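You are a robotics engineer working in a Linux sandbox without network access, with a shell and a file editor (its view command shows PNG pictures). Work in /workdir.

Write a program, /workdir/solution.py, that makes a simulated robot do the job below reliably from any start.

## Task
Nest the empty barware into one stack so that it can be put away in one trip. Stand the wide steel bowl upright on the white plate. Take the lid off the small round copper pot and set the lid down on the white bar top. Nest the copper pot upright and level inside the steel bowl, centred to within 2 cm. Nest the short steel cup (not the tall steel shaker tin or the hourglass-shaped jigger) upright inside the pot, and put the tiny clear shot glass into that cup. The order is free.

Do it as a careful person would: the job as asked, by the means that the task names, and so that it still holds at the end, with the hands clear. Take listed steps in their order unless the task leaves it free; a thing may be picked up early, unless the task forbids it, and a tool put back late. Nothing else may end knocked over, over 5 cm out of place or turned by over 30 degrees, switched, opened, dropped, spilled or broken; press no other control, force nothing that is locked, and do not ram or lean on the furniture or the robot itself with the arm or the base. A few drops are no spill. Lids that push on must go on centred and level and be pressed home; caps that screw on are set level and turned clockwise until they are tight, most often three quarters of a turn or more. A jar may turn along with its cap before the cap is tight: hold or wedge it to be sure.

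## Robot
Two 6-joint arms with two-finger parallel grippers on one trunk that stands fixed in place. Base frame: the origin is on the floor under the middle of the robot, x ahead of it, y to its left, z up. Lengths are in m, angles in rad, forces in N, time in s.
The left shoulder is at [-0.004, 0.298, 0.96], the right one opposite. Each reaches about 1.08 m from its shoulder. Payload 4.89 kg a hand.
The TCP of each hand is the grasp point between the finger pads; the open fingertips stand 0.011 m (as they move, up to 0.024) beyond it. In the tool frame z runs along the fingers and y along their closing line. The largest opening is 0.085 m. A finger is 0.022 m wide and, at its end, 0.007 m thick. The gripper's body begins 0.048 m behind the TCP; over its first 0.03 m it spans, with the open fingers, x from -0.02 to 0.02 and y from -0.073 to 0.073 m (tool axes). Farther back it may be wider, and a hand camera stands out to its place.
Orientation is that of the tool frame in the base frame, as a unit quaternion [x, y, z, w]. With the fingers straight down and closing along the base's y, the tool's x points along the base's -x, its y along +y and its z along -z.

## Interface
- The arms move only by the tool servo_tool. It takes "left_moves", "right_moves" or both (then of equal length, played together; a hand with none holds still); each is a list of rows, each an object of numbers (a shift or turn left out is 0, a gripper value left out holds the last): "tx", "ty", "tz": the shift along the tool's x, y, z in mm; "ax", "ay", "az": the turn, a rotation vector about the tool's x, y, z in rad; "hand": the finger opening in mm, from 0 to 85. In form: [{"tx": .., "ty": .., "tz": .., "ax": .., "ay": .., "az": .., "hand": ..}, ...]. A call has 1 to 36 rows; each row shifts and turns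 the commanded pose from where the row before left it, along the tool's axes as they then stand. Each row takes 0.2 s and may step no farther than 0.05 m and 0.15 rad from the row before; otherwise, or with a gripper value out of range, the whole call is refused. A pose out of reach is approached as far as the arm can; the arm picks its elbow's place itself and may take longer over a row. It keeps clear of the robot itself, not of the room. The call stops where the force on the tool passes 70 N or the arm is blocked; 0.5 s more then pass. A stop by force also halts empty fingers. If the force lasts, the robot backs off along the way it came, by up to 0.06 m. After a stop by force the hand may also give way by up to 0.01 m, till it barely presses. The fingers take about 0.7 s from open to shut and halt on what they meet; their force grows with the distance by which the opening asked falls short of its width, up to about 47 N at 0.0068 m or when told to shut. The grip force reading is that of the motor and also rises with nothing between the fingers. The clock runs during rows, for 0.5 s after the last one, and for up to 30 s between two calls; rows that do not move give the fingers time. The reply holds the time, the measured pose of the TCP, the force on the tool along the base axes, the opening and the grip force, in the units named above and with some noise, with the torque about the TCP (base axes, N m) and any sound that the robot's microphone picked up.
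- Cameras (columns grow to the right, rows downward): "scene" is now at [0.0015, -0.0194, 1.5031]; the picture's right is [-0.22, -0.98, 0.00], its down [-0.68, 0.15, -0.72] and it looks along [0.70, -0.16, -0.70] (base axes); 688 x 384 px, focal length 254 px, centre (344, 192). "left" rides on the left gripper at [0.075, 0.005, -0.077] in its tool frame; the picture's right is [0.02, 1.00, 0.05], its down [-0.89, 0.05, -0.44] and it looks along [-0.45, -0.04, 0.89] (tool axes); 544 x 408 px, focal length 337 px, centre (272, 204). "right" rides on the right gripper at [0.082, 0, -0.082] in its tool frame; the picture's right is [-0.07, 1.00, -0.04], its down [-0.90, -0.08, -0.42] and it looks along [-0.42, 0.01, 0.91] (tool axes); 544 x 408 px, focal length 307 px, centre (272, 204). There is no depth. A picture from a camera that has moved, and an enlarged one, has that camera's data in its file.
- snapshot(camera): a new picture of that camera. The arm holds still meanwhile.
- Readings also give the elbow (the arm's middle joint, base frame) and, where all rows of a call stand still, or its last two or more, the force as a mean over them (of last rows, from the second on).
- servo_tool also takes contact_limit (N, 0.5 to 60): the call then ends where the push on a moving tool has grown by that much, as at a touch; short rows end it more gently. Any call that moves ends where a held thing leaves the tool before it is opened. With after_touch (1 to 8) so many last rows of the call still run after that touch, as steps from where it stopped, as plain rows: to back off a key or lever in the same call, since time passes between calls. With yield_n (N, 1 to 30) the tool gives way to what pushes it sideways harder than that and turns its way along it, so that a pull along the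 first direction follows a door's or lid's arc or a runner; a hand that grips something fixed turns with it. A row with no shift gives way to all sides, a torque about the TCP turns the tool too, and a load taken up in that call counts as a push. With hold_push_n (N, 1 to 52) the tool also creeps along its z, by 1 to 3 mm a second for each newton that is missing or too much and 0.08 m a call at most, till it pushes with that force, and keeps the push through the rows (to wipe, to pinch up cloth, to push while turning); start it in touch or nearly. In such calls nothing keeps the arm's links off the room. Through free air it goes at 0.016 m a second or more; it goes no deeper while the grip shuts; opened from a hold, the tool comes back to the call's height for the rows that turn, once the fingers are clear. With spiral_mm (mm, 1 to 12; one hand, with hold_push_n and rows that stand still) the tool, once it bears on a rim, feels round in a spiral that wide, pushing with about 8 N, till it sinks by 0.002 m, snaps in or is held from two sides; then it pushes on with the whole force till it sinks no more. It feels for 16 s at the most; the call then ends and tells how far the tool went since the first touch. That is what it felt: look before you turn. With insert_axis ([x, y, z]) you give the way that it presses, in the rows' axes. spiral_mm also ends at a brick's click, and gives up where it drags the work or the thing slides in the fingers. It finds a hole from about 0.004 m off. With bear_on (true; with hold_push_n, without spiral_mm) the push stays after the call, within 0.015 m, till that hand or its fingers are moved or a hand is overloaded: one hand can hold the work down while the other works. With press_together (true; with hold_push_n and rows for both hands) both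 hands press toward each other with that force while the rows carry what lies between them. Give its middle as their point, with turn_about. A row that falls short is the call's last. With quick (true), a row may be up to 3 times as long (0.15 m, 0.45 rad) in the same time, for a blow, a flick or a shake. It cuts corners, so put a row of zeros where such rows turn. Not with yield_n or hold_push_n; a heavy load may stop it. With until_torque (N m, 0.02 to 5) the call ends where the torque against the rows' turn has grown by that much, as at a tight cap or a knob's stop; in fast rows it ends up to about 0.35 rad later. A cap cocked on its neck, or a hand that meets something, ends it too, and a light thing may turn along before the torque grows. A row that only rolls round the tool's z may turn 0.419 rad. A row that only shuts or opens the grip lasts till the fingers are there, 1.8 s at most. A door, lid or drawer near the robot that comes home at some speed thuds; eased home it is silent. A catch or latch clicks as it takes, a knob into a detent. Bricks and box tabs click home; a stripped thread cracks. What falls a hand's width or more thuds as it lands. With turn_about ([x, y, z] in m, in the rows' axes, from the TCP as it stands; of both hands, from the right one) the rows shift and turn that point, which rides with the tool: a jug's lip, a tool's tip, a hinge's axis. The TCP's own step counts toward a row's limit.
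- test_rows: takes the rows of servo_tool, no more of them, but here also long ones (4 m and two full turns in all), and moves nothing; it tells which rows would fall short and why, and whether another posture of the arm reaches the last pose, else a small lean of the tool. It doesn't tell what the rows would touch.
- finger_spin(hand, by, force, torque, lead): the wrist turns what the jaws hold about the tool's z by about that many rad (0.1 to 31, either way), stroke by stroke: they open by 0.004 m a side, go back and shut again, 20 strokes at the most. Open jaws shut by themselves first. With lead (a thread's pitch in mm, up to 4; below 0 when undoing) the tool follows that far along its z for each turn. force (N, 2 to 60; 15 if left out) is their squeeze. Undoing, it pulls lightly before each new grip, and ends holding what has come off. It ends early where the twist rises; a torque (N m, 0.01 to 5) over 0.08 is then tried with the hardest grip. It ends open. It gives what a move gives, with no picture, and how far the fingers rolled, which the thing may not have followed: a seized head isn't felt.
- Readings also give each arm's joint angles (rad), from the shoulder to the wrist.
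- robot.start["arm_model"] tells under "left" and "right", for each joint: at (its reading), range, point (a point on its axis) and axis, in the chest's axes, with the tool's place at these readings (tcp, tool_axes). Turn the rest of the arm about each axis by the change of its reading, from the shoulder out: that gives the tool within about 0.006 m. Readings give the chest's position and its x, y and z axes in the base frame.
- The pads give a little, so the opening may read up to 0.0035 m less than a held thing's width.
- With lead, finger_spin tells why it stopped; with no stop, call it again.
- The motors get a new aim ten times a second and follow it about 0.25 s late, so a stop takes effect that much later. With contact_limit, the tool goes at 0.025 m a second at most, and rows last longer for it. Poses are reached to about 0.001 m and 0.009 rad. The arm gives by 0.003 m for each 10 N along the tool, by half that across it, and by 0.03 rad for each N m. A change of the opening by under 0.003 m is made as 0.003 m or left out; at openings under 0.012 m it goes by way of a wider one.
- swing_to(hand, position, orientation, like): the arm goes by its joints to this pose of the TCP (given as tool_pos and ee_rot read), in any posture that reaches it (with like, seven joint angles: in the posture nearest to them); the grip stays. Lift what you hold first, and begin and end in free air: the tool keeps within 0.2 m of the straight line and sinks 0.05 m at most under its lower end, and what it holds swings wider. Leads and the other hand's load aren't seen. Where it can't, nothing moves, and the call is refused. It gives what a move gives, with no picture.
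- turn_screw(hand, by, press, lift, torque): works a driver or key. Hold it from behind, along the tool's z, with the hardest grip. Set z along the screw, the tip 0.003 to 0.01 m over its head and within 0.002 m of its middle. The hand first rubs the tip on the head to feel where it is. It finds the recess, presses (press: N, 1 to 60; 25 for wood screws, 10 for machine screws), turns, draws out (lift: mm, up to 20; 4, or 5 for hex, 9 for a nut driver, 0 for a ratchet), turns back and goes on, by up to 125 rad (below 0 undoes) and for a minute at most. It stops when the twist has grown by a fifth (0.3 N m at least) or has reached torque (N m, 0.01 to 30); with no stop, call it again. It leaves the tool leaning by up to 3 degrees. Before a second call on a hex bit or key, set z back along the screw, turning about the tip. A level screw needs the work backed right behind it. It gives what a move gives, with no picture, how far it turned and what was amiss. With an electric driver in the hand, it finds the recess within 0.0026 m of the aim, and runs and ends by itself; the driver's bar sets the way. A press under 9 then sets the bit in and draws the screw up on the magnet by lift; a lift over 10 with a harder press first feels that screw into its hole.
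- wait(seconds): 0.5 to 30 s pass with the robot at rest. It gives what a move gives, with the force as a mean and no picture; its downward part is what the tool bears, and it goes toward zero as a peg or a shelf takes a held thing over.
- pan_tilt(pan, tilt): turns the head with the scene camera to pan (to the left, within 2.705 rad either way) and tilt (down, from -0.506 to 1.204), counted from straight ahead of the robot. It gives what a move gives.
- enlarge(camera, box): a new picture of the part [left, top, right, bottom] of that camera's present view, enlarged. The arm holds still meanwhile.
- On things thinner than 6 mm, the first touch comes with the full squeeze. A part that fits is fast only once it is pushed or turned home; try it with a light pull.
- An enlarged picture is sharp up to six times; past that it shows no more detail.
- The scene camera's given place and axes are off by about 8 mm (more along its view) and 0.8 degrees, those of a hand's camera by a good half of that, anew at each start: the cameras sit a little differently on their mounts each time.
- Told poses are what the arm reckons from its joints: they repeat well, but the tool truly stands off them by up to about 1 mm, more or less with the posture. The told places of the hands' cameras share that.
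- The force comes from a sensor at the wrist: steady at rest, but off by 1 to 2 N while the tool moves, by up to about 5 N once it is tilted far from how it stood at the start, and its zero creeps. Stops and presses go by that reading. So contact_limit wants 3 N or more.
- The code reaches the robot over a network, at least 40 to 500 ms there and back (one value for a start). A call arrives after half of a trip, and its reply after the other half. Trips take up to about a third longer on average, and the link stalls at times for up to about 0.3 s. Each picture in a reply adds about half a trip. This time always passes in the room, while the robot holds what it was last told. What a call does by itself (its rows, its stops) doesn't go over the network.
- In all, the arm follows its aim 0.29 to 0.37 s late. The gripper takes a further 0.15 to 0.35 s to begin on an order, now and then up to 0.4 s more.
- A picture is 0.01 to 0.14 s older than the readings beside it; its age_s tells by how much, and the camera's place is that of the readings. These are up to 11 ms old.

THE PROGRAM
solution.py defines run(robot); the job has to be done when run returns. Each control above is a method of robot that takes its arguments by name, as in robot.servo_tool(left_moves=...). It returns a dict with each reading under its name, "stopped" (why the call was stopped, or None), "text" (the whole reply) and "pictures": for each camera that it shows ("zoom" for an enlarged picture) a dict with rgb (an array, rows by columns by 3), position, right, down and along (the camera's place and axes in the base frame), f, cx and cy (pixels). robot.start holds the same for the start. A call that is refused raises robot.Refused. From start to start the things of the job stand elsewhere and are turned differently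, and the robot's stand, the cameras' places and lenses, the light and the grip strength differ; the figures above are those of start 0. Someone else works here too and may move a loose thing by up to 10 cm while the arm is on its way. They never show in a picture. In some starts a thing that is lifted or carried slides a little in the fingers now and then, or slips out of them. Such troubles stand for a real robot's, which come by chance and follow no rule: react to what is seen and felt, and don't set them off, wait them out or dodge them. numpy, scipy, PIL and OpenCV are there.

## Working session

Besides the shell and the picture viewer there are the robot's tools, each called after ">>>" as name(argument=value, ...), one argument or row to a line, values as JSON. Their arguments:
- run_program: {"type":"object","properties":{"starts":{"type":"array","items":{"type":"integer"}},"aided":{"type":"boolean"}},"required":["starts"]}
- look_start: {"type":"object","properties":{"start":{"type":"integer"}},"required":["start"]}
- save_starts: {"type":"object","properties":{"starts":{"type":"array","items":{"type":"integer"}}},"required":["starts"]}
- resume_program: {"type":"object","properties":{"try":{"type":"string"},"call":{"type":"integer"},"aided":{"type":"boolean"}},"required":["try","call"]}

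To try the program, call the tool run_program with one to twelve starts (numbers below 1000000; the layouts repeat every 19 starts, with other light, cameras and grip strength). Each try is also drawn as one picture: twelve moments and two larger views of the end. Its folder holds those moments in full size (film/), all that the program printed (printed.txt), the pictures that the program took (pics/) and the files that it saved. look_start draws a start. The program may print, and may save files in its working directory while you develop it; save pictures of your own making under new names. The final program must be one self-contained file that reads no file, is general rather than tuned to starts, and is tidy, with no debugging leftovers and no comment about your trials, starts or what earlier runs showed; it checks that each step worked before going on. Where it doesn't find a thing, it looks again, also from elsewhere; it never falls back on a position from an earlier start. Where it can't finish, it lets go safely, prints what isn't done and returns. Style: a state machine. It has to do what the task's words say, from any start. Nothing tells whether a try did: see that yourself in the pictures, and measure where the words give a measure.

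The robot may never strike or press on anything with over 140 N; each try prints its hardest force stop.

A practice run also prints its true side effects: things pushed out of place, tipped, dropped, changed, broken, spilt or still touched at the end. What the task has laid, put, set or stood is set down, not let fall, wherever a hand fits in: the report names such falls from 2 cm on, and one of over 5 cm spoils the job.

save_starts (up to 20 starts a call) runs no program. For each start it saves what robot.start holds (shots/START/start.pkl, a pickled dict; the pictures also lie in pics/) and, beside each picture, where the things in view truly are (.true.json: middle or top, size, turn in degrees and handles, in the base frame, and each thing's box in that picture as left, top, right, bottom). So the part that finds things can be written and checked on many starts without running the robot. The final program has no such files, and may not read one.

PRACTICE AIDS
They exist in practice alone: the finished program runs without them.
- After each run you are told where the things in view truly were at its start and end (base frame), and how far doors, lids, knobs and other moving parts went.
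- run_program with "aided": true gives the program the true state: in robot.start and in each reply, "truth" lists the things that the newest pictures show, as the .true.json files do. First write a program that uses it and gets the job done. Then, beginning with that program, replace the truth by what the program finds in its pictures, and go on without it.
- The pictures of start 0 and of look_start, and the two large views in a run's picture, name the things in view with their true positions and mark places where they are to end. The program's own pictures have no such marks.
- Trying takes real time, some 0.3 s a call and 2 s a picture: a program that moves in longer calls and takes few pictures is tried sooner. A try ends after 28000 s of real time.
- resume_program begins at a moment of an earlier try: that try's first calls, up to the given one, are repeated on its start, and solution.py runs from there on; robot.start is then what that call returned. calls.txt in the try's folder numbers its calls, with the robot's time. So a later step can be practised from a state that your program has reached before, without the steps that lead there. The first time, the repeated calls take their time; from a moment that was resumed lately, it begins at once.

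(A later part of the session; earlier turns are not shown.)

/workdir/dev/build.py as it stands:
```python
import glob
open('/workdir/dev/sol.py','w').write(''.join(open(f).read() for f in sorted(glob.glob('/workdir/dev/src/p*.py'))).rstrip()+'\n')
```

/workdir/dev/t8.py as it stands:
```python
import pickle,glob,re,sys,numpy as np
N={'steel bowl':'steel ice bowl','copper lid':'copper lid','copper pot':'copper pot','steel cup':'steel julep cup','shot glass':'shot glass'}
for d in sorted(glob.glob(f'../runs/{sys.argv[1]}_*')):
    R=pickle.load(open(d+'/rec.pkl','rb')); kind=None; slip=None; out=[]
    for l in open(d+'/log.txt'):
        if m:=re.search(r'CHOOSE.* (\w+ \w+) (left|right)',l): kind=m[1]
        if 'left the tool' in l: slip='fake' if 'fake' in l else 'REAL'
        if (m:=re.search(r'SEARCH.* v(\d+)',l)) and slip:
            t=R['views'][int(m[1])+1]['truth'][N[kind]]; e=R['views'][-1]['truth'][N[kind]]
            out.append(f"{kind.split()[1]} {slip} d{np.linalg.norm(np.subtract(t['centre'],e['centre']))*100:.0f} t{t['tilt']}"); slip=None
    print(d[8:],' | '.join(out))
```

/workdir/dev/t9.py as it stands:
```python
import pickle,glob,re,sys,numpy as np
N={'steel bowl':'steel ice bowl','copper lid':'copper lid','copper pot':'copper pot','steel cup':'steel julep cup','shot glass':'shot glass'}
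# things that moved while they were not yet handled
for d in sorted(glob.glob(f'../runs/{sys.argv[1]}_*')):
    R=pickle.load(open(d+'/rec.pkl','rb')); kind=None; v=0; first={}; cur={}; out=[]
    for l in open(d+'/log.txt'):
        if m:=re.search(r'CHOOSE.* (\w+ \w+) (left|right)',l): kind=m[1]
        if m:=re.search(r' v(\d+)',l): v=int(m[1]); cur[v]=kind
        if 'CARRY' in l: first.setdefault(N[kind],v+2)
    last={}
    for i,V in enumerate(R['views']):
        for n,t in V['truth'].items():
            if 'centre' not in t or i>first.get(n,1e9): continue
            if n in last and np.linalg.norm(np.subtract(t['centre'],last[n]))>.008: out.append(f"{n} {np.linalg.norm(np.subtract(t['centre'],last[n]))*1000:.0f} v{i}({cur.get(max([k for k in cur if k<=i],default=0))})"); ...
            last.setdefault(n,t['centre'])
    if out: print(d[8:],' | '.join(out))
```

>>> run_program(
  starts=[39,46,47,48,49,50,51,52,53,54,57,58],
  aided=true,
)

```text
start 39: the program ran to its end; ended at 265 s after 166 calls; force stops 0; side effects: none; picture: runs/021_start39/film.png
truly, at the start (base frame, m): steel ice bowl middle [0.632, -0.373, 0.942], turned 7.0 degrees; side plate middle [0.801, -0.06, 0.907], turned -149.0 degrees; copper lid middle [0.8, 0.286, 0.98], turned -69.0 degrees; white bar top top [0.925, -0.181, 0.897], turned -93.0 degrees; copper pot middle [0.8, 0.286, 0.933], turned -69.0 degrees; steel julep cup middle [0.611, -0.082, 0.951], turned -6.0 degrees; shot glass middle [0.661, 0.265, 0.927], turned -89.0 degrees; coffee liqueur bottle stopper middle [0.681, 0.125, 1.128], turned -53.0 degrees
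truly, at the end (base frame, m): steel ice bowl middle [0.801, -0.06, 0.949], turned 19.0 degrees; side plate middle [0.801, -0.06, 0.907], turned -149.0 degrees; copper lid middle [0.75, 0.459, 0.913], turned -53.0 degrees; white bar top top [0.925, -0.181, 0.897], turned -93.0 degrees; copper pot middle [0.803, -0.061, 0.943], turned -87.0 degrees; steel julep cup middle [0.801, -0.064, 0.965], turned -15.0 degrees; coffee liqueur bottle stopper middle [0.681, 0.125, 1.128], turned -53.0 degrees
The steel cup slipped from the fingers.
The barware is nested.

start 46: the program ran to its end; ended at 225 s after 126 calls; force stops 0; side effects: none; picture: runs/021_start46/film.png
truly, at the start (base frame, m): steel ice bowl middle [0.867, -0.48, 0.942], turned 119.0 degrees; side plate middle [0.805, -0.006, 0.907], turned -95.0 degrees; copper lid middle [0.816, 0.248, 0.979], turned 38.0 degrees; white bar top top [0.938, -0.132, 0.897], turned -90.0 degrees; copper pot middle [0.816, 0.248, 0.933], turned 38.0 degrees; steel julep cup middle [0.665, -0.235, 0.951], turned 24.0 degrees; copper pot top [0.816, 0.248, 0.901], turned 38.0 degrees; shot glass middle [0.752, 0.378, 0.927], turned 10.0 degrees; mint amaro bottle middle [0.65, -0.431, 1.042], turned -68.0 degrees; blackcurrant liqueur bottle cap middle [0.823, -0.291, 1.187], turned -166.0 degrees
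truly, at the end (base frame, m): steel ice bowl middle [0.806, -0.007, 0.948], turned 100.0 degrees; side plate middle [0.806, -0.007, 0.907], turned -95.0 degrees; copper lid middle [0.691, 0.16, 0.912], turned 25.0 degrees; white bar top top [0.938, -0.132, 0.897], turned -90.0 degrees; copper pot middle [0.805, -0.006, 0.943], turned 52.0 degrees; ice bowl top [0.806, -0.007, 0.907], turned 100.0 degrees; steel julep cup middle [0.804, -0.003, 0.965], turned 39.0 degrees; copper pot top [0.805, -0.006, 0.911], turned 52.0 degrees; shot glass middle [0.805, -0.002, 0.945], turned -20.0 degrees; mint amaro bottle cap middle [0.65, -0.431, 1.173], turned -68.0 degrees; blackcurrant liqueur bottle cap middle [0.823, -0.291, 1.187], turned -166.0 degrees; mint amaro bottle middle [0.65, -0.431, 1.042], turned -68.0 degrees
The barware is nested.

start 47: the program ran to its end; ended at 208 s after 130 calls; force stops 0; side effects: none; picture: runs/021_start47/film.png
truly, at the start (base frame, m): steel ice bowl middle [0.983, -0.253, 0.938], turned -176.0 degrees; side plate middle [0.749, -0.04, 0.903], turned 31.0 degrees; copper lid middle [0.733, 0.296, 0.975], turned 40.0 degrees; white bar top top [0.956, -0.183, 0.893], turned -93.0 degrees; copper pot middle [0.733, 0.296, 0.929], turned 40.0 degrees; steel julep cup middle [0.638, -0.3, 0.947], turned 64.0 degrees; shot glass middle [0.662, 0.119, 0.923], turned -173.0 degrees; apricot brandy bottle stopper middle [0.661, -0.503, 1.083], turned -33.0 degrees
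truly, at the end (base frame, m): steel ice bowl middle [0.749, -0.04, 0.945], turned -131.0 degrees; side plate middle [0.749, -0.04, 0.903], turned 31.0 degrees; copper lid middle [0.751, 0.49, 0.908], turned 55.0 degrees; white bar top top [0.956, -0.183, 0.893], turned -93.0 degrees; copper pot middle [0.75, -0.038, 0.939], turned 25.0 degrees; ice bowl top [0.749, -0.04, 0.903], turned -131.0 degrees; steel julep cup middle [0.752, -0.032, 0.961], turned 81.0 degrees; copper pot top [0.75, -0.038, 0.907], turned 25.0 degrees; shot glass middle [0.752, -0.022, 0.941], turned -178.0 degrees; apricot brandy bottle stopper middle [0.661, -0.503, 1.083], turned -33.0 degrees
The barware is nested.

start 48: the program ran to its end; ended at 194 s after 130 calls; force stops 0; side effects: none; picture: runs/021_start48/film.png
truly, at the start (base frame, m): steel ice bowl middle [0.771, -0.326, 0.955], turned 100.0 degrees; side plate middle [0.785, -0.048, 0.919], turned -121.0 degrees; copper lid middle [0.839, 0.221, 0.992], turned -95.0 degrees; white bar top top [0.91, -0.188, 0.91], turned -95.0 degrees; copper pot middle [0.839, 0.221, 0.945], turned -95.0 degrees; steel julep cup middle [0.605, -0.141, 0.963], turned -117.0 degrees; shot glass middle [0.624, 0.277, 0.939], turned -135.0 degrees
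truly, at the end (base frame, m): steel ice bowl middle [0.786, -0.048, 0.961], turned 147.0 degrees; side plate middle [0.786, -0.048, 0.919], turned -121.0 degrees; copper lid middle [0.782, 0.4, 0.925], turned -109.0 degrees; white bar top top [0.91, -0.188, 0.91], turned -95.0 degrees; copper pot middle [0.788, -0.048, 0.956], turned -93.0 degrees; ice bowl top [0.786, -0.048, 0.92], turned 147.0 degrees; steel julep cup middle [0.788, -0.043, 0.978], turned -117.0 degrees; copper pot top [0.788, -0.048, 0.924], turned -93.0 degrees; shot glass middle [0.786, -0.035, 0.958], turned -122.0 degrees; coffee liqueur bottle stopper middle [0.636, -0.538, 1.14], turned -4.0 degrees
The barware is nested.

start 49: the program ran to its end; ended at 178 s after 128 calls; force stops 0; side effects: none; picture: runs/021_start49/film.png
truly, at the start (base frame, m): steel ice bowl middle [0.735, -0.355, 0.954], turned -13.0 degrees; side plate middle [0.797, 0.009, 0.919], turned 28.0 degrees; copper lid middle [0.631, 0.203, 0.991], turned 94.0 degrees; white bar top top [0.916, -0.173, 0.909], turned -95.0 degrees; copper pot middle [0.631, 0.203, 0.945], turned 94.0 degrees; steel julep cup middle [0.694, -0.188, 0.963], turned 29.0 degrees; shot glass middle [0.79, 0.307, 0.939], turned 14.0 degrees; rested tequila bottle stopper middle [0.687, 0.483, 1.23], turned -44.0 degrees
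truly, at the end (base frame, m): steel ice bowl middle [0.796, 0.01, 0.961], turned 7.0 degrees; side plate middle [0.796, 0.01, 0.919], turned 28.0 degrees; copper lid middle [0.838, 0.189, 0.924], turned 94.0 degrees; white bar top top [0.916, -0.173, 0.909], turned -95.0 degrees; copper pot middle [0.797, 0.007, 0.955], turned 94.0 degrees; steel julep cup middle [0.798, 0.0, 0.977], turned 0.0 degrees; shot glass middle [0.802, -0.009, 0.957], turned -17.0 degrees; rested tequila bottle stopper middle [0.687, 0.483, 1.23], turned -44.0 degrees
The barware is nested.

start 50: the program ran to its end; ended at 210 s after 144 calls; force stops 0; side effects: none; picture: runs/021_start50/film.png
truly, at the start (base frame, m): steel ice bowl middle [0.932, -0.264, 0.936], turned 89.0 degrees; side plate middle [0.731, 0.093, 0.901], turned 10.0 degrees; copper lid middle [0.772, 0.412, 0.973], turned 174.0 degrees; white bar top top [0.978, 0.002, 0.891], turned -85.0 degrees; copper pot middle [0.772, 0.412, 0.927], turned 174.0 degrees; steel julep cup middle [0.689, -0.227, 0.945], turned 107.0 degrees; shot glass middle [0.653, 0.437, 0.921], turned 58.0 degrees; vodka bottle cap middle [0.905, 0.229, 1.139], turned 173.0 degrees
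truly, at the end (base frame, m): steel ice bowl middle [0.731, 0.093, 0.942], turned 131.0 degrees; side plate middle [0.731, 0.093, 0.901], turned 10.0 degrees; copper lid middle [0.721, 0.58, 0.906], turned -171.0 degrees; white bar top top [0.978, 0.002, 0.891], turned -85.0 degrees; copper pot middle [0.73, 0.094, 0.937], turned 161.0 degrees; ice bowl top [0.731, 0.093, 0.901], turned 131.0 degrees; steel julep cup middle [0.728, 0.089, 0.959], turned 109.0 degrees; copper pot top [0.73, 0.094, 0.905], turned 161.0 degrees; shot glass middle [0.728, 0.088, 0.939], turned 30.0 degrees
The steel bowl slipped from the fingers.
The barware is nested.

start 51: the program ran to its end; ended at 202 s after 131 calls; force stops 0; side effects: none; picture: runs/021_start51/film.png
truly, at the start (base frame, m): steel ice bowl middle [0.703, -0.371, 0.938], turned 72.0 degrees; side plate middle [0.744, 0.069, 0.903], turned -80.0 degrees; copper lid middle [0.781, 0.33, 0.975], turned -64.0 degrees; white bar top top [0.892, -0.074, 0.893], turned -87.0 degrees; copper pot middle [0.781, 0.33, 0.929], turned -64.0 degrees; steel julep cup middle [0.74, -0.119, 0.947], turned -174.0 degrees; shot glass middle [0.576, 0.102, 0.923], turned -79.0 degrees
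truly, at the end (base frame, m): steel ice bowl middle [0.744, 0.069, 0.944], turned 101.0 degrees; side plate middle [0.744, 0.069, 0.903], turned -80.0 degrees; copper lid middle [0.69, 0.49, 0.908], turned -80.0 degrees; white bar top top [0.892, -0.074, 0.893], turned -87.0 degrees; copper pot middle [0.745, 0.068, 0.939], turned -93.0 degrees; ice bowl top [0.744, 0.069, 0.903], turned 101.0 degrees; steel julep cup middle [0.742, 0.066, 0.961], turned 179.0 degrees; copper pot top [0.745, 0.068, 0.907], turned -93.0 degrees; shot glass middle [0.744, 0.062, 0.941], turned -92.0 degrees; malt whiskey bottle stopper middle [0.689, -0.635, 1.132], turned -23.0 degrees
The barware is nested.

start 52: the program ran to its end; ended at 232 s after 144 calls; force stops 0; side effects: none; picture: runs/021_start52/film.png
truly, at the start (base frame, m): steel ice bowl middle [0.932, -0.266, 0.935], turned 102.0 degrees; side plate middle [0.848, -0.034, 0.9], turned 72.0 degrees; copper lid middle [0.737, 0.244, 0.972], turned -108.0 degrees; white bar top top [0.964, -0.18, 0.89], turned -93.0 degrees; copper pot middle [0.737, 0.244, 0.926], turned -108.0 degrees; steel julep cup middle [0.646, -0.339, 0.944], turned 47.0 degrees; shot glass middle [0.647, 0.013, 0.92], turned -97.0 degrees
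truly, at the end (base frame, m): steel ice bowl middle [0.848, -0.034, 0.942], turned 86.0 degrees; side plate middle [0.848, -0.034, 0.9], turned 72.0 degrees; copper lid middle [0.87, 0.37, 0.905], turned -108.0 degrees; white bar top top [0.964, -0.18, 0.89], turned -93.0 degrees; copper pot middle [0.852, -0.034, 0.936], turned -102.0 degrees; ice bowl top [0.848, -0.034, 0.9], turned 86.0 degrees; steel julep cup middle [0.853, -0.034, 0.958], turned 19.0 degrees; copper pot top [0.852, -0.034, 0.904], turned -102.0 degrees
The copper pot slipped from the fingers.
The barware is nested.

start 53: the program ran to its end; ended at 208 s after 124 calls; force stops 0; side effects: none; picture: runs/021_start53/film.png
truly, at the start (base frame, m): steel ice bowl middle [0.918, -0.405, 0.952], turned -61.0 degrees; side plate middle [0.808, 0.019, 0.916], turned -87.0 degrees; copper lid middle [0.727, 0.369, 0.989], turned 134.0 degrees; white bar top top [0.972, -0.128, 0.906], turned -91.0 degrees; copper pot middle [0.727, 0.369, 0.942], turned 134.0 degrees; steel julep cup middle [0.673, -0.158, 0.96], turned 89.0 degrees; shot glass middle [0.896, 0.151, 0.936], turned -120.0 degrees
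truly, at the end (base frame, m): steel ice bowl middle [0.809, 0.019, 0.958], turned -33.0 degrees; side plate middle [0.809, 0.019, 0.916], turned -86.0 degrees; copper lid middle [0.87, 0.49, 0.922], turned 134.0 degrees; white bar top top [0.972, -0.128, 0.906], turned -91.0 degrees; copper pot middle [0.81, 0.018, 0.953], turned 136.0 degrees; ice bowl top [0.809, 0.019, 0.917], turned -33.0 degrees; steel julep cup middle [0.809, 0.018, 0.975], turned 105.0 degrees; copper pot top [0.81, 0.017, 0.921], turned 136.0 degrees; shot glass middle [0.809, 0.028, 0.955], turned -147.0 degrees
The barware is nested.

start 54: the program ran to its end; ended at 183 s after 125 calls; force stops 0; side effects: none; picture: runs/021_start54/film.png
truly, at the start (base frame, m): steel ice bowl middle [0.656, -0.44, 0.954], turned 60.0 degrees; side plate middle [0.79, -0.023, 0.919], turned -88.0 degrees; copper lid middle [0.776, 0.362, 0.991], turned 98.0 degrees; white bar top top [0.945, -0.153, 0.909], turned -92.0 degrees; copper pot middle [0.776, 0.362, 0.945], turned 98.0 degrees; ice bowl top [0.656, -0.44, 0.913], turned 60.0 degrees; steel julep cup middle [0.719, -0.184, 0.963], turned -39.0 degrees; shot glass middle [0.658, 0.058, 0.939], turned -175.0 degrees; rested tequila bottle stopper middle [0.847, -0.311, 1.23], turned 92.0 degrees; rested tequila bottle middle [0.847, -0.311, 1.071], turned 92.0 degrees; blackcurrant liqueur bottle cap middle [0.88, 0.186, 1.199], turned 79.0 degrees
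truly, at the end (base frame, m): steel ice bowl middle [0.789, -0.024, 0.96], turned 101.0 degrees; side plate middle [0.789, -0.024, 0.919], turned -87.0 degrees; copper lid middle [0.751, 0.55, 0.924], turned 98.0 degrees; white bar top top [0.945, -0.153, 0.909], turned -92.0 degrees; copper pot middle [0.787, -0.024, 0.955], turned 95.0 degrees; ice bowl top [0.789, -0.024, 0.919], turned 101.0 degrees; steel julep cup middle [0.784, -0.02, 0.977], turned -40.0 degrees; copper pot top [0.787, -0.024, 0.923], turned 95.0 degrees; shot glass middle [0.776, -0.015, 0.957], turned -163.0 degrees; rested tequila bottle stopper middle [0.847, -0.311, 1.23], turned 92.0 degrees
The barware is nested.

start 57: the program ran to its end; ended at 195 s after 126 calls; force stops 0; side effects: none; picture: runs/021_start57/film.png
truly, at the start (base frame, m): steel ice bowl middle [0.764, -0.332, 0.944], turned 94.0 degrees; side plate middle [0.743, -0.055, 0.908], turned -87.0 degrees; copper lid middle [0.798, 0.171, 0.981], turned -32.0 degrees; white bar top top [0.875, -0.206, 0.898], turned -96.0 degrees; copper pot middle [0.798, 0.171, 0.934], turned -32.0 degrees; steel julep cup middle [0.571, -0.267, 0.952], turned -45.0 degrees; shot glass middle [0.621, 0.084, 0.928], turned 25.0 degrees; orange curacao bottle cap middle [0.635, 0.236, 1.14], turned 164.0 degrees; orange curacao bottle middle [0.635, 0.236, 1.022], turned 164.0 degrees
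truly, at the end (base frame, m): steel ice bowl middle [0.747, -0.053, 0.952], turned 173.0 degrees; side plate middle [0.743, -0.055, 0.908], turned -87.0 degrees; copper lid middle [0.719, 0.429, 0.914], turned 13.0 degrees; white bar top top [0.875, -0.206, 0.898], turned -96.0 degrees; copper pot middle [0.75, -0.057, 0.947], turned 98.0 degrees; ice bowl top [0.748, -0.052, 0.911], turned 173.0 degrees; steel julep cup middle [0.751, -0.061, 0.969], turned -27.0 degrees; copper pot top [0.751, -0.056, 0.915], turned 98.0 degrees; shot glass middle [0.748, -0.069, 0.949], turned 60.0 degrees; orange curacao bottle cap middle [0.635, 0.236, 1.14], turned 164.0 degrees; walnut amaro bottle cap middle [0.746, -0.54, 1.19], turned -169.0 degrees
The barware is nested.

start 58: the program ran to its end; ended at 209 s after 143 calls; force stops 0; side effects: none; picture: runs/021_start58/film.png
truly, at the start (base frame, m): steel ice bowl middle [0.632, -0.372, 0.942], turned 7.0 degrees; side plate middle [0.801, -0.06, 0.907], turned -149.0 degrees; copper lid middle [0.799, 0.286, 0.98], turned -69.0 degrees; white bar top top [0.925, -0.18, 0.897], turned -93.0 degrees; copper pot middle [0.799, 0.286, 0.933], turned -69.0 degrees; ice bowl top [0.632, -0.372, 0.901], turned 7.0 degrees; steel julep cup middle [0.611, -0.081, 0.951], turned -6.0 degrees; shot glass middle [0.661, 0.266, 0.927], turned -89.0 degrees; coffee liqueur bottle stopper middle [0.681, 0.125, 1.128], turned -53.0 degrees; coffee liqueur bottle middle [0.681, 0.125, 1.013], turned -53.0 degrees
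truly, at the end (base frame, m): steel ice bowl middle [0.801, -0.059, 0.949], turned 22.0 degrees; side plate middle [0.801, -0.059, 0.907], turned -148.0 degrees; copper lid middle [0.749, 0.46, 0.913], turned -54.0 degrees; white bar top top [0.925, -0.18, 0.897], turned -93.0 degrees; copper pot middle [0.798, -0.06, 0.943], turned -63.0 degrees; steel julep cup middle [0.795, -0.059, 0.965], turned -6.0 degrees; shot glass middle [0.801, -0.055, 0.945], turned -127.0 degrees; coffee liqueur bottle stopper middle [0.681, 0.125, 1.128], turned -53.0 degrees
The barware is nested.
```

```bash
cd /workdir/dev; python3 sm.py 021; python3 t8.py 021 | grep REAL; python3 t9.py 021
```

```text
39 e6.1 | bowl r | lid l grasp(w12.8,z-4.5) low-3.6/f1 | pot>aside l c21.4 pot~6.6 | pot r pot~5.5 | cup r SLIP6 SEARCH(1/0) ev1.96 | cup r | glass r low21.2/f38 weak:potv93=0.35
46 e1.5 | bowl r | lid l c4.4 | pot l | cup r | glass l low15.6/f34
47 e3.4 | bowl r bowl~92.9 | bowl r | lid l | pot l | cup r cup~5.5 | glass l low16.7/f36
48 e1.4 | bowl r bowl~86.8 | bowl r | lid l | pot l | cup r | glass l low16.7/f28
49 e2.1 | bowl r low8.0/f9 | lid l c7.4 | pot l | cup r | glass l low21.0/f41 cup~6.8
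50 e2.3 | bowl r SLIP5 SEARCH(0/0) ev2.47 | bowl r | lid l | pot l | cup r | glass l low16.5/f31 cup~6.1
51 e2.5 | bowl r low6.5/f8 | lid l | pot l | cup r cup~85.4 | cup l | glass l low16.1/f36
52 e1.8 | bowl r | lid l | pot l SLIP5 SEARCH(0/0) ev1.98 | pot l | cup r low6.0/f15 | glass r low15.2/f34
53 e2.1 | bowl r | lid l | pot l | cup l | glass l low16.0/f34
54 e2.5 | bowl r | lid l | pot l | cup r | glass r low16.8/f35
57 e1.7 | bowl r bowl~6.2 | lid l c8.4 | pot l c8.5 pot~6.5 | cup r low3.9/f18 | glass r low19.5/f39 cup~5.5
58 e1.9 | bowl r | lid l grasp(w12.8,z-3.8) | pot>aside l c18.3 | pot r low5.1/f11 | cup r | glass r low20.3/f37
021_start39 cup REAL d19 t0
021_start50 bowl REAL d41 t0
021_start52 pot REAL d31 t0
021_start47 steel ice bowl 93 v16(steel bowl)
021_start48 steel ice bowl 87 v16(steel bowl)
021_start51 steel julep cup 87 v46(steel cup)
```

```bash
cd /workdir && cat dev/mk.sh && wc -l dev/src/*.py && cat dev/src/p1_base.py dev/src/p2_arm.py
```

```text
#!/bin/sh
# mk.sh [debug]
cd /workdir/dev; python3 build.py
if [ -n "$1" ]; then cat sol.py debug_tail.py $2 > ../solution.py; else cp sol.py ../solution.py; fi
python3 -m py_compile ../solution.py; rm -rf ../__pycache__
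  164 dev/src/p1_base.py
  154 dev/src/p2_arm.py
  310 dev/src/p3_vision.py
  150 dev/src/p4_bar.py
  209 dev/src/p5_plan.py
  363 dev/src/p6_job.py
 1350 total
"""Nest the barware: bowl on the plate, lid off the pot, pot in the bowl, cup in the pot, glass in the cup.

Every piece is round, so it is found by fitting its rim to the edges in several pictures. The same
fit corrects the cameras' mounts and gives the height of the bar top; all else that stands there goes
into a height map. Pieces are pinched by their wall (the lid by its knob), carried low and set down by
touch. The state machine is the class Job at the end of the file.
"""
from collections import Counter
from dataclasses import dataclass, field, replace
from enum import Enum, auto
from itertools import product

import cv2
import numpy as np
from scipy import ndimage, sparse
from scipy.optimize import least_squares
from scipy.sparse.csgraph import dijkstra
from scipy.spatial.transform import Rotation, Slerp

UP = np.array([0.0, 0.0, 1.0])
FINGERS_DOWN = np.diag([-1.0, 1.0, -1.0])
WIDEST = 0.085  # opening of the fingers
SPINS = np.arange(24) * np.pi / 12
WORK_MIDDLE = np.array([0.85, 0.0, 0.9])  # roughly the middle of a counter in front of the robot


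# ---------------------------------------------------------------- geometry

def norm(vectors):
    return np.sqrt((vectors * vectors).sum(-1))


def unit(vectors):
    return vectors / np.maximum(norm(vectors), 1e-12)[..., None]


def turn(axis, angle=1.0):
    """Rotation matrices about the axes by the angles; leading dimensions are broadcast."""
    vectors = np.asarray(axis, float) * np.asarray(angle, float)[..., None]
    return Rotation.from_rotvec(vectors.reshape(-1, 3)).as_matrix().reshape(vectors.shape + (3,))


def apply(matrices, vectors):
    return (matrices @ vectors[..., None])[..., 0]


def attitude(yaw=0.0, lean=0.0, roll=0.0):
    """Tool axes with the fingers down, then leaning ahead in the direction yaw."""
    return turn(UP, yaw) @ turn([0, -1, 0], lean) @ turn(UP, roll) @ FINGERS_DOWN


def fingertip(width):
    """How far the fingertips stand beyond the TCP at this opening."""
    return np.sqrt(0.0575 ** 2 - (width / 2 - 0.0057) ** 2) - 0.033


def disc(radius):
    return cv2.getStructuringElement(cv2.MORPH_ELLIPSE, (2 * radius + 1, 2 * radius + 1))


# ---------------------------------------------------------------- the pieces

@dataclass(frozen=True)
class Kind:
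    """Nominal measures of a piece; its true rim is measured in the pictures."""
    name: str
    radius: float           # of the rim
    height: float           # of the rim above the foot
    foot: float             # radius of the foot
    floor: float = 0.004    # by how much it raises what stands in it
    flare: float = 0.0      # outward lean of the wall at the rim
    inset: float = 0.0      # middle of the wall, inward from the rim as seen
    bite: float = 0.028     # how far below the top the fingertips hold it
    opening: float = 0.022  # of the fingers as they come down on it
    knob: float = 0.0       # top of the knob above the rim

    @property
    def lift(self):
        """How high it is carried: should it slip, it lands just clear of the moving fingertips."""
        return self.bite + 0.014


PLATE = Kind('white plate', 0.0995, 0.0186, 0.065, floor=0.006)
BOWL = Kind('steel bowl', 0.083, 0.090, 0.060, flare=0.17, inset=0.0013, opening=0.026)
LID = Kind('copper lid', 0.054, 0.009, 0.054, bite=0.009, opening=0.030, knob=0.022)
POT = Kind('copper pot', 0.051, 0.072, 0.055, flare=-0.07, inset=-0.0005)
CUP = Kind('steel cup', 0.0397, 0.1065, 0.0355, flare=0.075, inset=0.0012)
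GLASS = Kind('shot glass', 0.0237, 0.0605, 0.0175, flare=0.115, inset=0.0022, bite=0.012)
STACK = (PLATE, BOWL, POT, CUP, GLASS)
LID_SEAT = 0.0045  # the lid's rim above the rim of the pot that it covers


@dataclass
class Piece:
    """A piece at some place: the centre and radius of its rim, and the way its mouth points."""
    kind: Kind
    centre: np.ndarray
    radius: float
    axis: np.ndarray = field(default_factory=UP.copy)

    @classmethod
    def standing(cls, kind, place, level):
        return cls(kind, np.r_[place[:2], level + kind.height], kind.radius)

    @classmethod
    def tilted(cls, kind, place, height, tilt):
        """Pieces with the rim's centre at this height that lean by this angle, each to another side."""
        return [cls(kind, np.r_[place[:2], height], kind.radius, axis)
                for axis in turn(UP, SPINS) @ [np.sin(tilt), 0, np.cos(tilt)]]

    @classmethod
    def on_its_side(cls, kind, place, level):
        return cls.tilted(kind, place, level + kind.radius + 0.001, np.arctan2(kind.height, kind.radius - kind.foot))

    @property
    def lying(self):
        return self.axis[2] < 0.75

    @property
    def middle(self):
        return self.centre - self.axis * self.kind.height / 2

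    @property
    def frame(self):
        """Axes with z along the mouth; of a lying piece, y is level and x points down."""
        y = unit(np.cross(UP, self.axis) if self.lying else np.cross(self.axis, [1, 0, 0]))
        return np.array([np.cross(y, self.axis), y, self.axis]).T

    def circles(self):
        return (self.centre, self.radius), (self.centre - self.kind.height * self.axis, self.kind.foot)

    def spokes(self, count):
        angles = (np.arange(count) + 0.5) * 2 * np.pi / count
        return np.stack([np.cos(angles), np.sin(angles)], 1) @ self.frame[:, :2].T

    def hull(self):
        spokes = self.spokes(12)
        return np.concatenate([centre + radius * spokes for centre, radius in self.circles()])

    def outline(self, eye):
        """Points and tangents of the edges to fit: the rim, and of a lying piece its foot and sides too."""
        spokes = self.spokes(60)
        around = np.roll(spokes, -15, 0)
        rim, foot = (centre + radius * spokes for centre, radius in self.circles())
        if not self.lying:
            return rim, around
        facing = ((eye - rim) * spokes).sum(1) > 0
        mouth_seen = (eye - self.middle) @ self.axis > 0
        parts = [(points[seen], around[seen])
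                 for points, seen in ((rim, facing | mouth_seen), (foot, facing | ~mouth_seen))]
        flank = unit(np.cross(self.axis, eye - self.centre))
        for side in (flank, -flank) if facing.any() else ():
            top, bottom = (centre + radius * side for centre, radius in self.circles())
            parts.append((np.linspace(top, bottom, 24), np.tile(unit(top - bottom), (24, 1))))
        return tuple(np.concatenate(part) for part in zip(*parts))

    def shifted(self, shift):
        return replace(self, centre=self.centre + shift)

    def apart(self, other):
        """Level distance between the middles of two pieces."""
        return norm((self.middle - other.middle)[:2])


# ---------------------------------------------------------------- the arms

@dataclass
class Pose:
    """Place and axes of a frame, or arrays of them."""
    place: np.ndarray
    axes: np.ndarray

    def __matmul__(self, local):
        return Pose(self.place + apply(self.axes, local.place), self.axes @ local.axes)

    def __getitem__(self, index):
        shape = np.broadcast_shapes(self.place.shape[:-1], self.axes.shape[:-2])
        return Pose(np.broadcast_to(self.place, shape + (3,))[index], np.broadcast_to(self.axes, shape + (3, 3))[index])

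    def points(self, local):
        return self.place[..., None, :] + local @ np.swapaxes(self.axes, -1, -2)

    def shifted(self, shift):
        return Pose(self.place + shift, self.axes)

    def raised(self, height):
        return self.shifted(np.multiply.outer(height, UP))


class Arm:
    """One arm: its readings, its geometry and its moves."""

    SLACK = 0.008  # of the reach that is left unused
    # x, y, z in the tool frame and radius: knuckles, camera, box behind it, gripper body, wrist
    HAND = np.array([[0, 0.025, -0.035, 0.022], [0, -0.025, -0.035, 0.022], [0, 0.04, -0.065, 0.025],
                     [0, -0.04, -0.065, 0.025], [0.08, 0, -0.085, 0.03], [-0.046, 0, -0.095, 0.025],
                     [0, 0, -0.09, 0.042], [0, 0, -0.14, 0.045], [0, 0, -0.19, 0.045], [0, 0, -0.245, 0.052]])

    def __init__(self, robot, side, readings):
        self.robot, self.side, self.readings = robot, side, readings
        model = robot.start['arm_model'][side]
        joints, axes = np.array(model['point']), np.array(model['axis'])
        self.base = joints[0] + robot.start['chest position']
        self.upper, self.fore = (norm(np.cross(joints[b] - joints[a], axes[1])) for a, b in ((1, 3), (3, 4)))
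        self.fore_offset, self.wrist_offset = (joints[4:6] - joints[0]) @ axes[1]
        self.wrist = abs((joints[6] - joints[5]) @ axes[5])
        self.tool = abs((model['tcp'] - joints[5]) @ axes[6])

    @property
    def pose(self):
        return Pose(np.array(self.readings[f'{self.side}_tool_pos']),
                    Rotation.from_quat(self.readings[f'{self.side}_ee_rot']).as_matrix())

    @property
    def width(self):
        return self.readings[f'{self.side}_width']

    def mirrored(self, place, yaw, lean, roll):
        """This arm's version of a pose that is given for the left arm."""
        sign = np.sign(self.base[1])
        return Pose(np.multiply(place, (1, sign, 1)), attitude(sign * yaw, lean, sign * roll))

    def posture(self, pose):
        """With the elbow up: reach to spare, the first and last joint's angle, and the arm's plane and wrist."""
        wrist = pose.place - self.tool * pose.axes[..., 2] - self.base
        heading = (np.arctan2(wrist[..., 1], wrist[..., 0])
                   - np.arcsin(np.clip(self.wrist_offset / norm(wrist[..., :2]), -1, 1)))
        normal = np.stack([-np.sin(heading), np.cos(heading), 0 * heading], -1)
        link = unit(np.cross(pose.axes[..., 2], normal))
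        roll = np.arctan2((pose.axes[..., 1] * link).sum(-1), -(pose.axes[..., 0] * link).sum(-1))
        wrist = wrist - self.wrist * link - self.wrist_offset * normal
        return self.upper + self.fore - norm(wrist), heading, roll, normal, wrist

    def spheres(self, pose):
        """Centres and radii of spheres that cover the hand behind its fingers, the wrist and the forearm."""
        *_, normal, wrist = self.posture(pose)
        span = norm(wrist)[..., None]
        cosine = np.clip((self.upper ** 2 + span ** 2 - self.fore ** 2) / (2 * self.upper * span), -1, 1)
        elbow = self.upper / span * (cosine * wrist + np.sqrt(1 - cosine ** 2) * np.cross(wrist, normal))
        arm = [wrist + part * self.wrist_offset * normal for part in (1, 0.5)]
        arm += [wrist + part * (elbow - wrist) + self.fore_offset * normal for part in np.linspace(0, 1, 7)]
        return (np.concatenate([pose.points(self.HAND[:, :3]), self.base + np.stack(arm, -2)], -2),
                np.r_[self.HAND[:, 3], [0.052] * 8, 0.07])

    def covers(self):
        """Sets of points whose hulls hold the fingers and, apart from them, the rest of the arm."""
        half, tip = self.width / 2, fingertip(self.width) + 0.005
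        pad = list(product((-0.016, 0.016), (half - 0.005, half + 0.018), (tip, tip - 0.05)))
        knuckle = [(x, y, z) for x in (-0.025, 0.025) for y, z in
                   ((half - 0.005, tip - 0.043), (half + 0.038, tip - 0.049), (0.075, -0.07), (0.01, -0.06))]
        fingers = [self.pose.points(np.multiply(part, (1, side, 1))) for part in (pad, knuckle) for side in (1, -1)]
        ball = unit(np.array(list(product((-1.0, 0.0, 1.0), repeat=3))))
        return fingers, [centre + 1.15 * radius * ball for centre, radius in zip(*self.spheres(self.pose))]

    def within_reach(self, pose, pivot):
        """The pose, tipped toward the shoulder about a point in the tool frame as far as reach asks; and the angle."""
        pivot = pose.place + apply(pose.axes, pivot)
        hinge = unit(np.cross(pivot - self.base, UP))
        tipped, angle = pose, 0.0
        for _ in range(5):
            angle = np.clip(angle + (self.SLACK - self.posture(tipped)[0]) / 0.27, 0, 1)
            tilt = turn(hinge, angle)
            tipped = Pose(pivot + apply(tilt, pose.place - pivot), tilt @ pose.axes)
        return tipped, angle

    def swing(self, start, end, part):
        """The tool's axes at parts of the way from start to end, turning the way that keeps the wrist off its stop."""
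        *_, z, w = Rotation.from_matrix(end.axes @ start.axes.T).as_quat()
        (_, heading0, roll0, *_), (_, heading1, roll1, *_) = self.posture(start), self.posture(end)
        yaw = np.unwrap([heading1 - heading0 - roll1 + roll0, 2 * np.arctan2(z, w)])[1]
        tilt = Rotation.from_matrix(turn(UP, -yaw) @ end.axes @ start.axes.T).as_rotvec()
        return turn(UP, part * yaw) @ turn(tilt, part) @ start.axes

    def way(self, goal, cruise):
        """Poses that take the hand up to the height of cruise, across, and down to the goal."""
        rise, fall = (pose.raised(np.linspace(0, max(cruise - pose.place[2], 0), 5)) for pose in (self.pose, goal))
        parts = np.linspace(0, 1, 7)
        across = Pose(np.linspace(rise.place[-1], fall.place[-1], len(parts)), self.swing(self.pose, goal, parts))
        return [pose for leg in (rise, across, fall[::-1]) for pose in self.within_reach(leg, np.zeros(3))[0]]

    def rows(self, poses, step):
        """Rows for servo_tool that lead at an even pace from the present pose along these."""
        poses = [self.pose, *poses]
        places = np.array([pose.place for pose in poses])
        turns = Rotation.from_matrix([pose.axes for pose in poses])
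        lengths = np.maximum(norm(np.diff(places, axis=0)) / step, (turns[:-1].inv() * turns[1:]).magnitude() / 0.14)
        marks = np.r_[0, np.cumsum(lengths + 1e-6)]
        stops = np.linspace(0, marks[-1], int(marks[-1]) + 2)
        places = np.array([np.interp(stops, marks, coordinate) for coordinate in places.T]).T
        turns = Slerp(marks, turns)(stops)
        back = turns[:-1].inv()
        rows = np.c_[1000 * back.apply(np.diff(places, axis=0)), (back * turns[1:]).as_rotvec()]
        return [dict(zip(('tx', 'ty', 'tz', 'ax', 'ay', 'az'), row)) for row in rows.tolist()]

    def move(self, poses, step=0.045, opening=None, **limits):
        """Go along the poses, setting the opening half way; returns why the move stopped early, or None."""
        rows = self.rows(poses, step) + [{}]
        if opening is not None:
            rows[len(rows) // 2]['hand'] = 1000 * opening
        return play({self: rows}, **limits)

    def grip(self, opening):
        play({self: [{'hand': 1000 * opening}, {}]})


def play(rows, **limits):
    """Run the rows of one or both arms in as many calls as they need; returns why they stopped early, or None."""
    count = max(map(len, rows.values()))
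    arm = next(iter(rows))
    for first in range(0, count, 36):
        moves = {f'{each.side}_moves': (own + [{}] * (count - len(own)))[first:first + 36] for each, own in rows.items()}
        reply = arm.robot.servo_tool(**moves, **limits)
        arm.readings.update(reply)
        if reply['stopped']:
            return reply['stopped']
    return None
```

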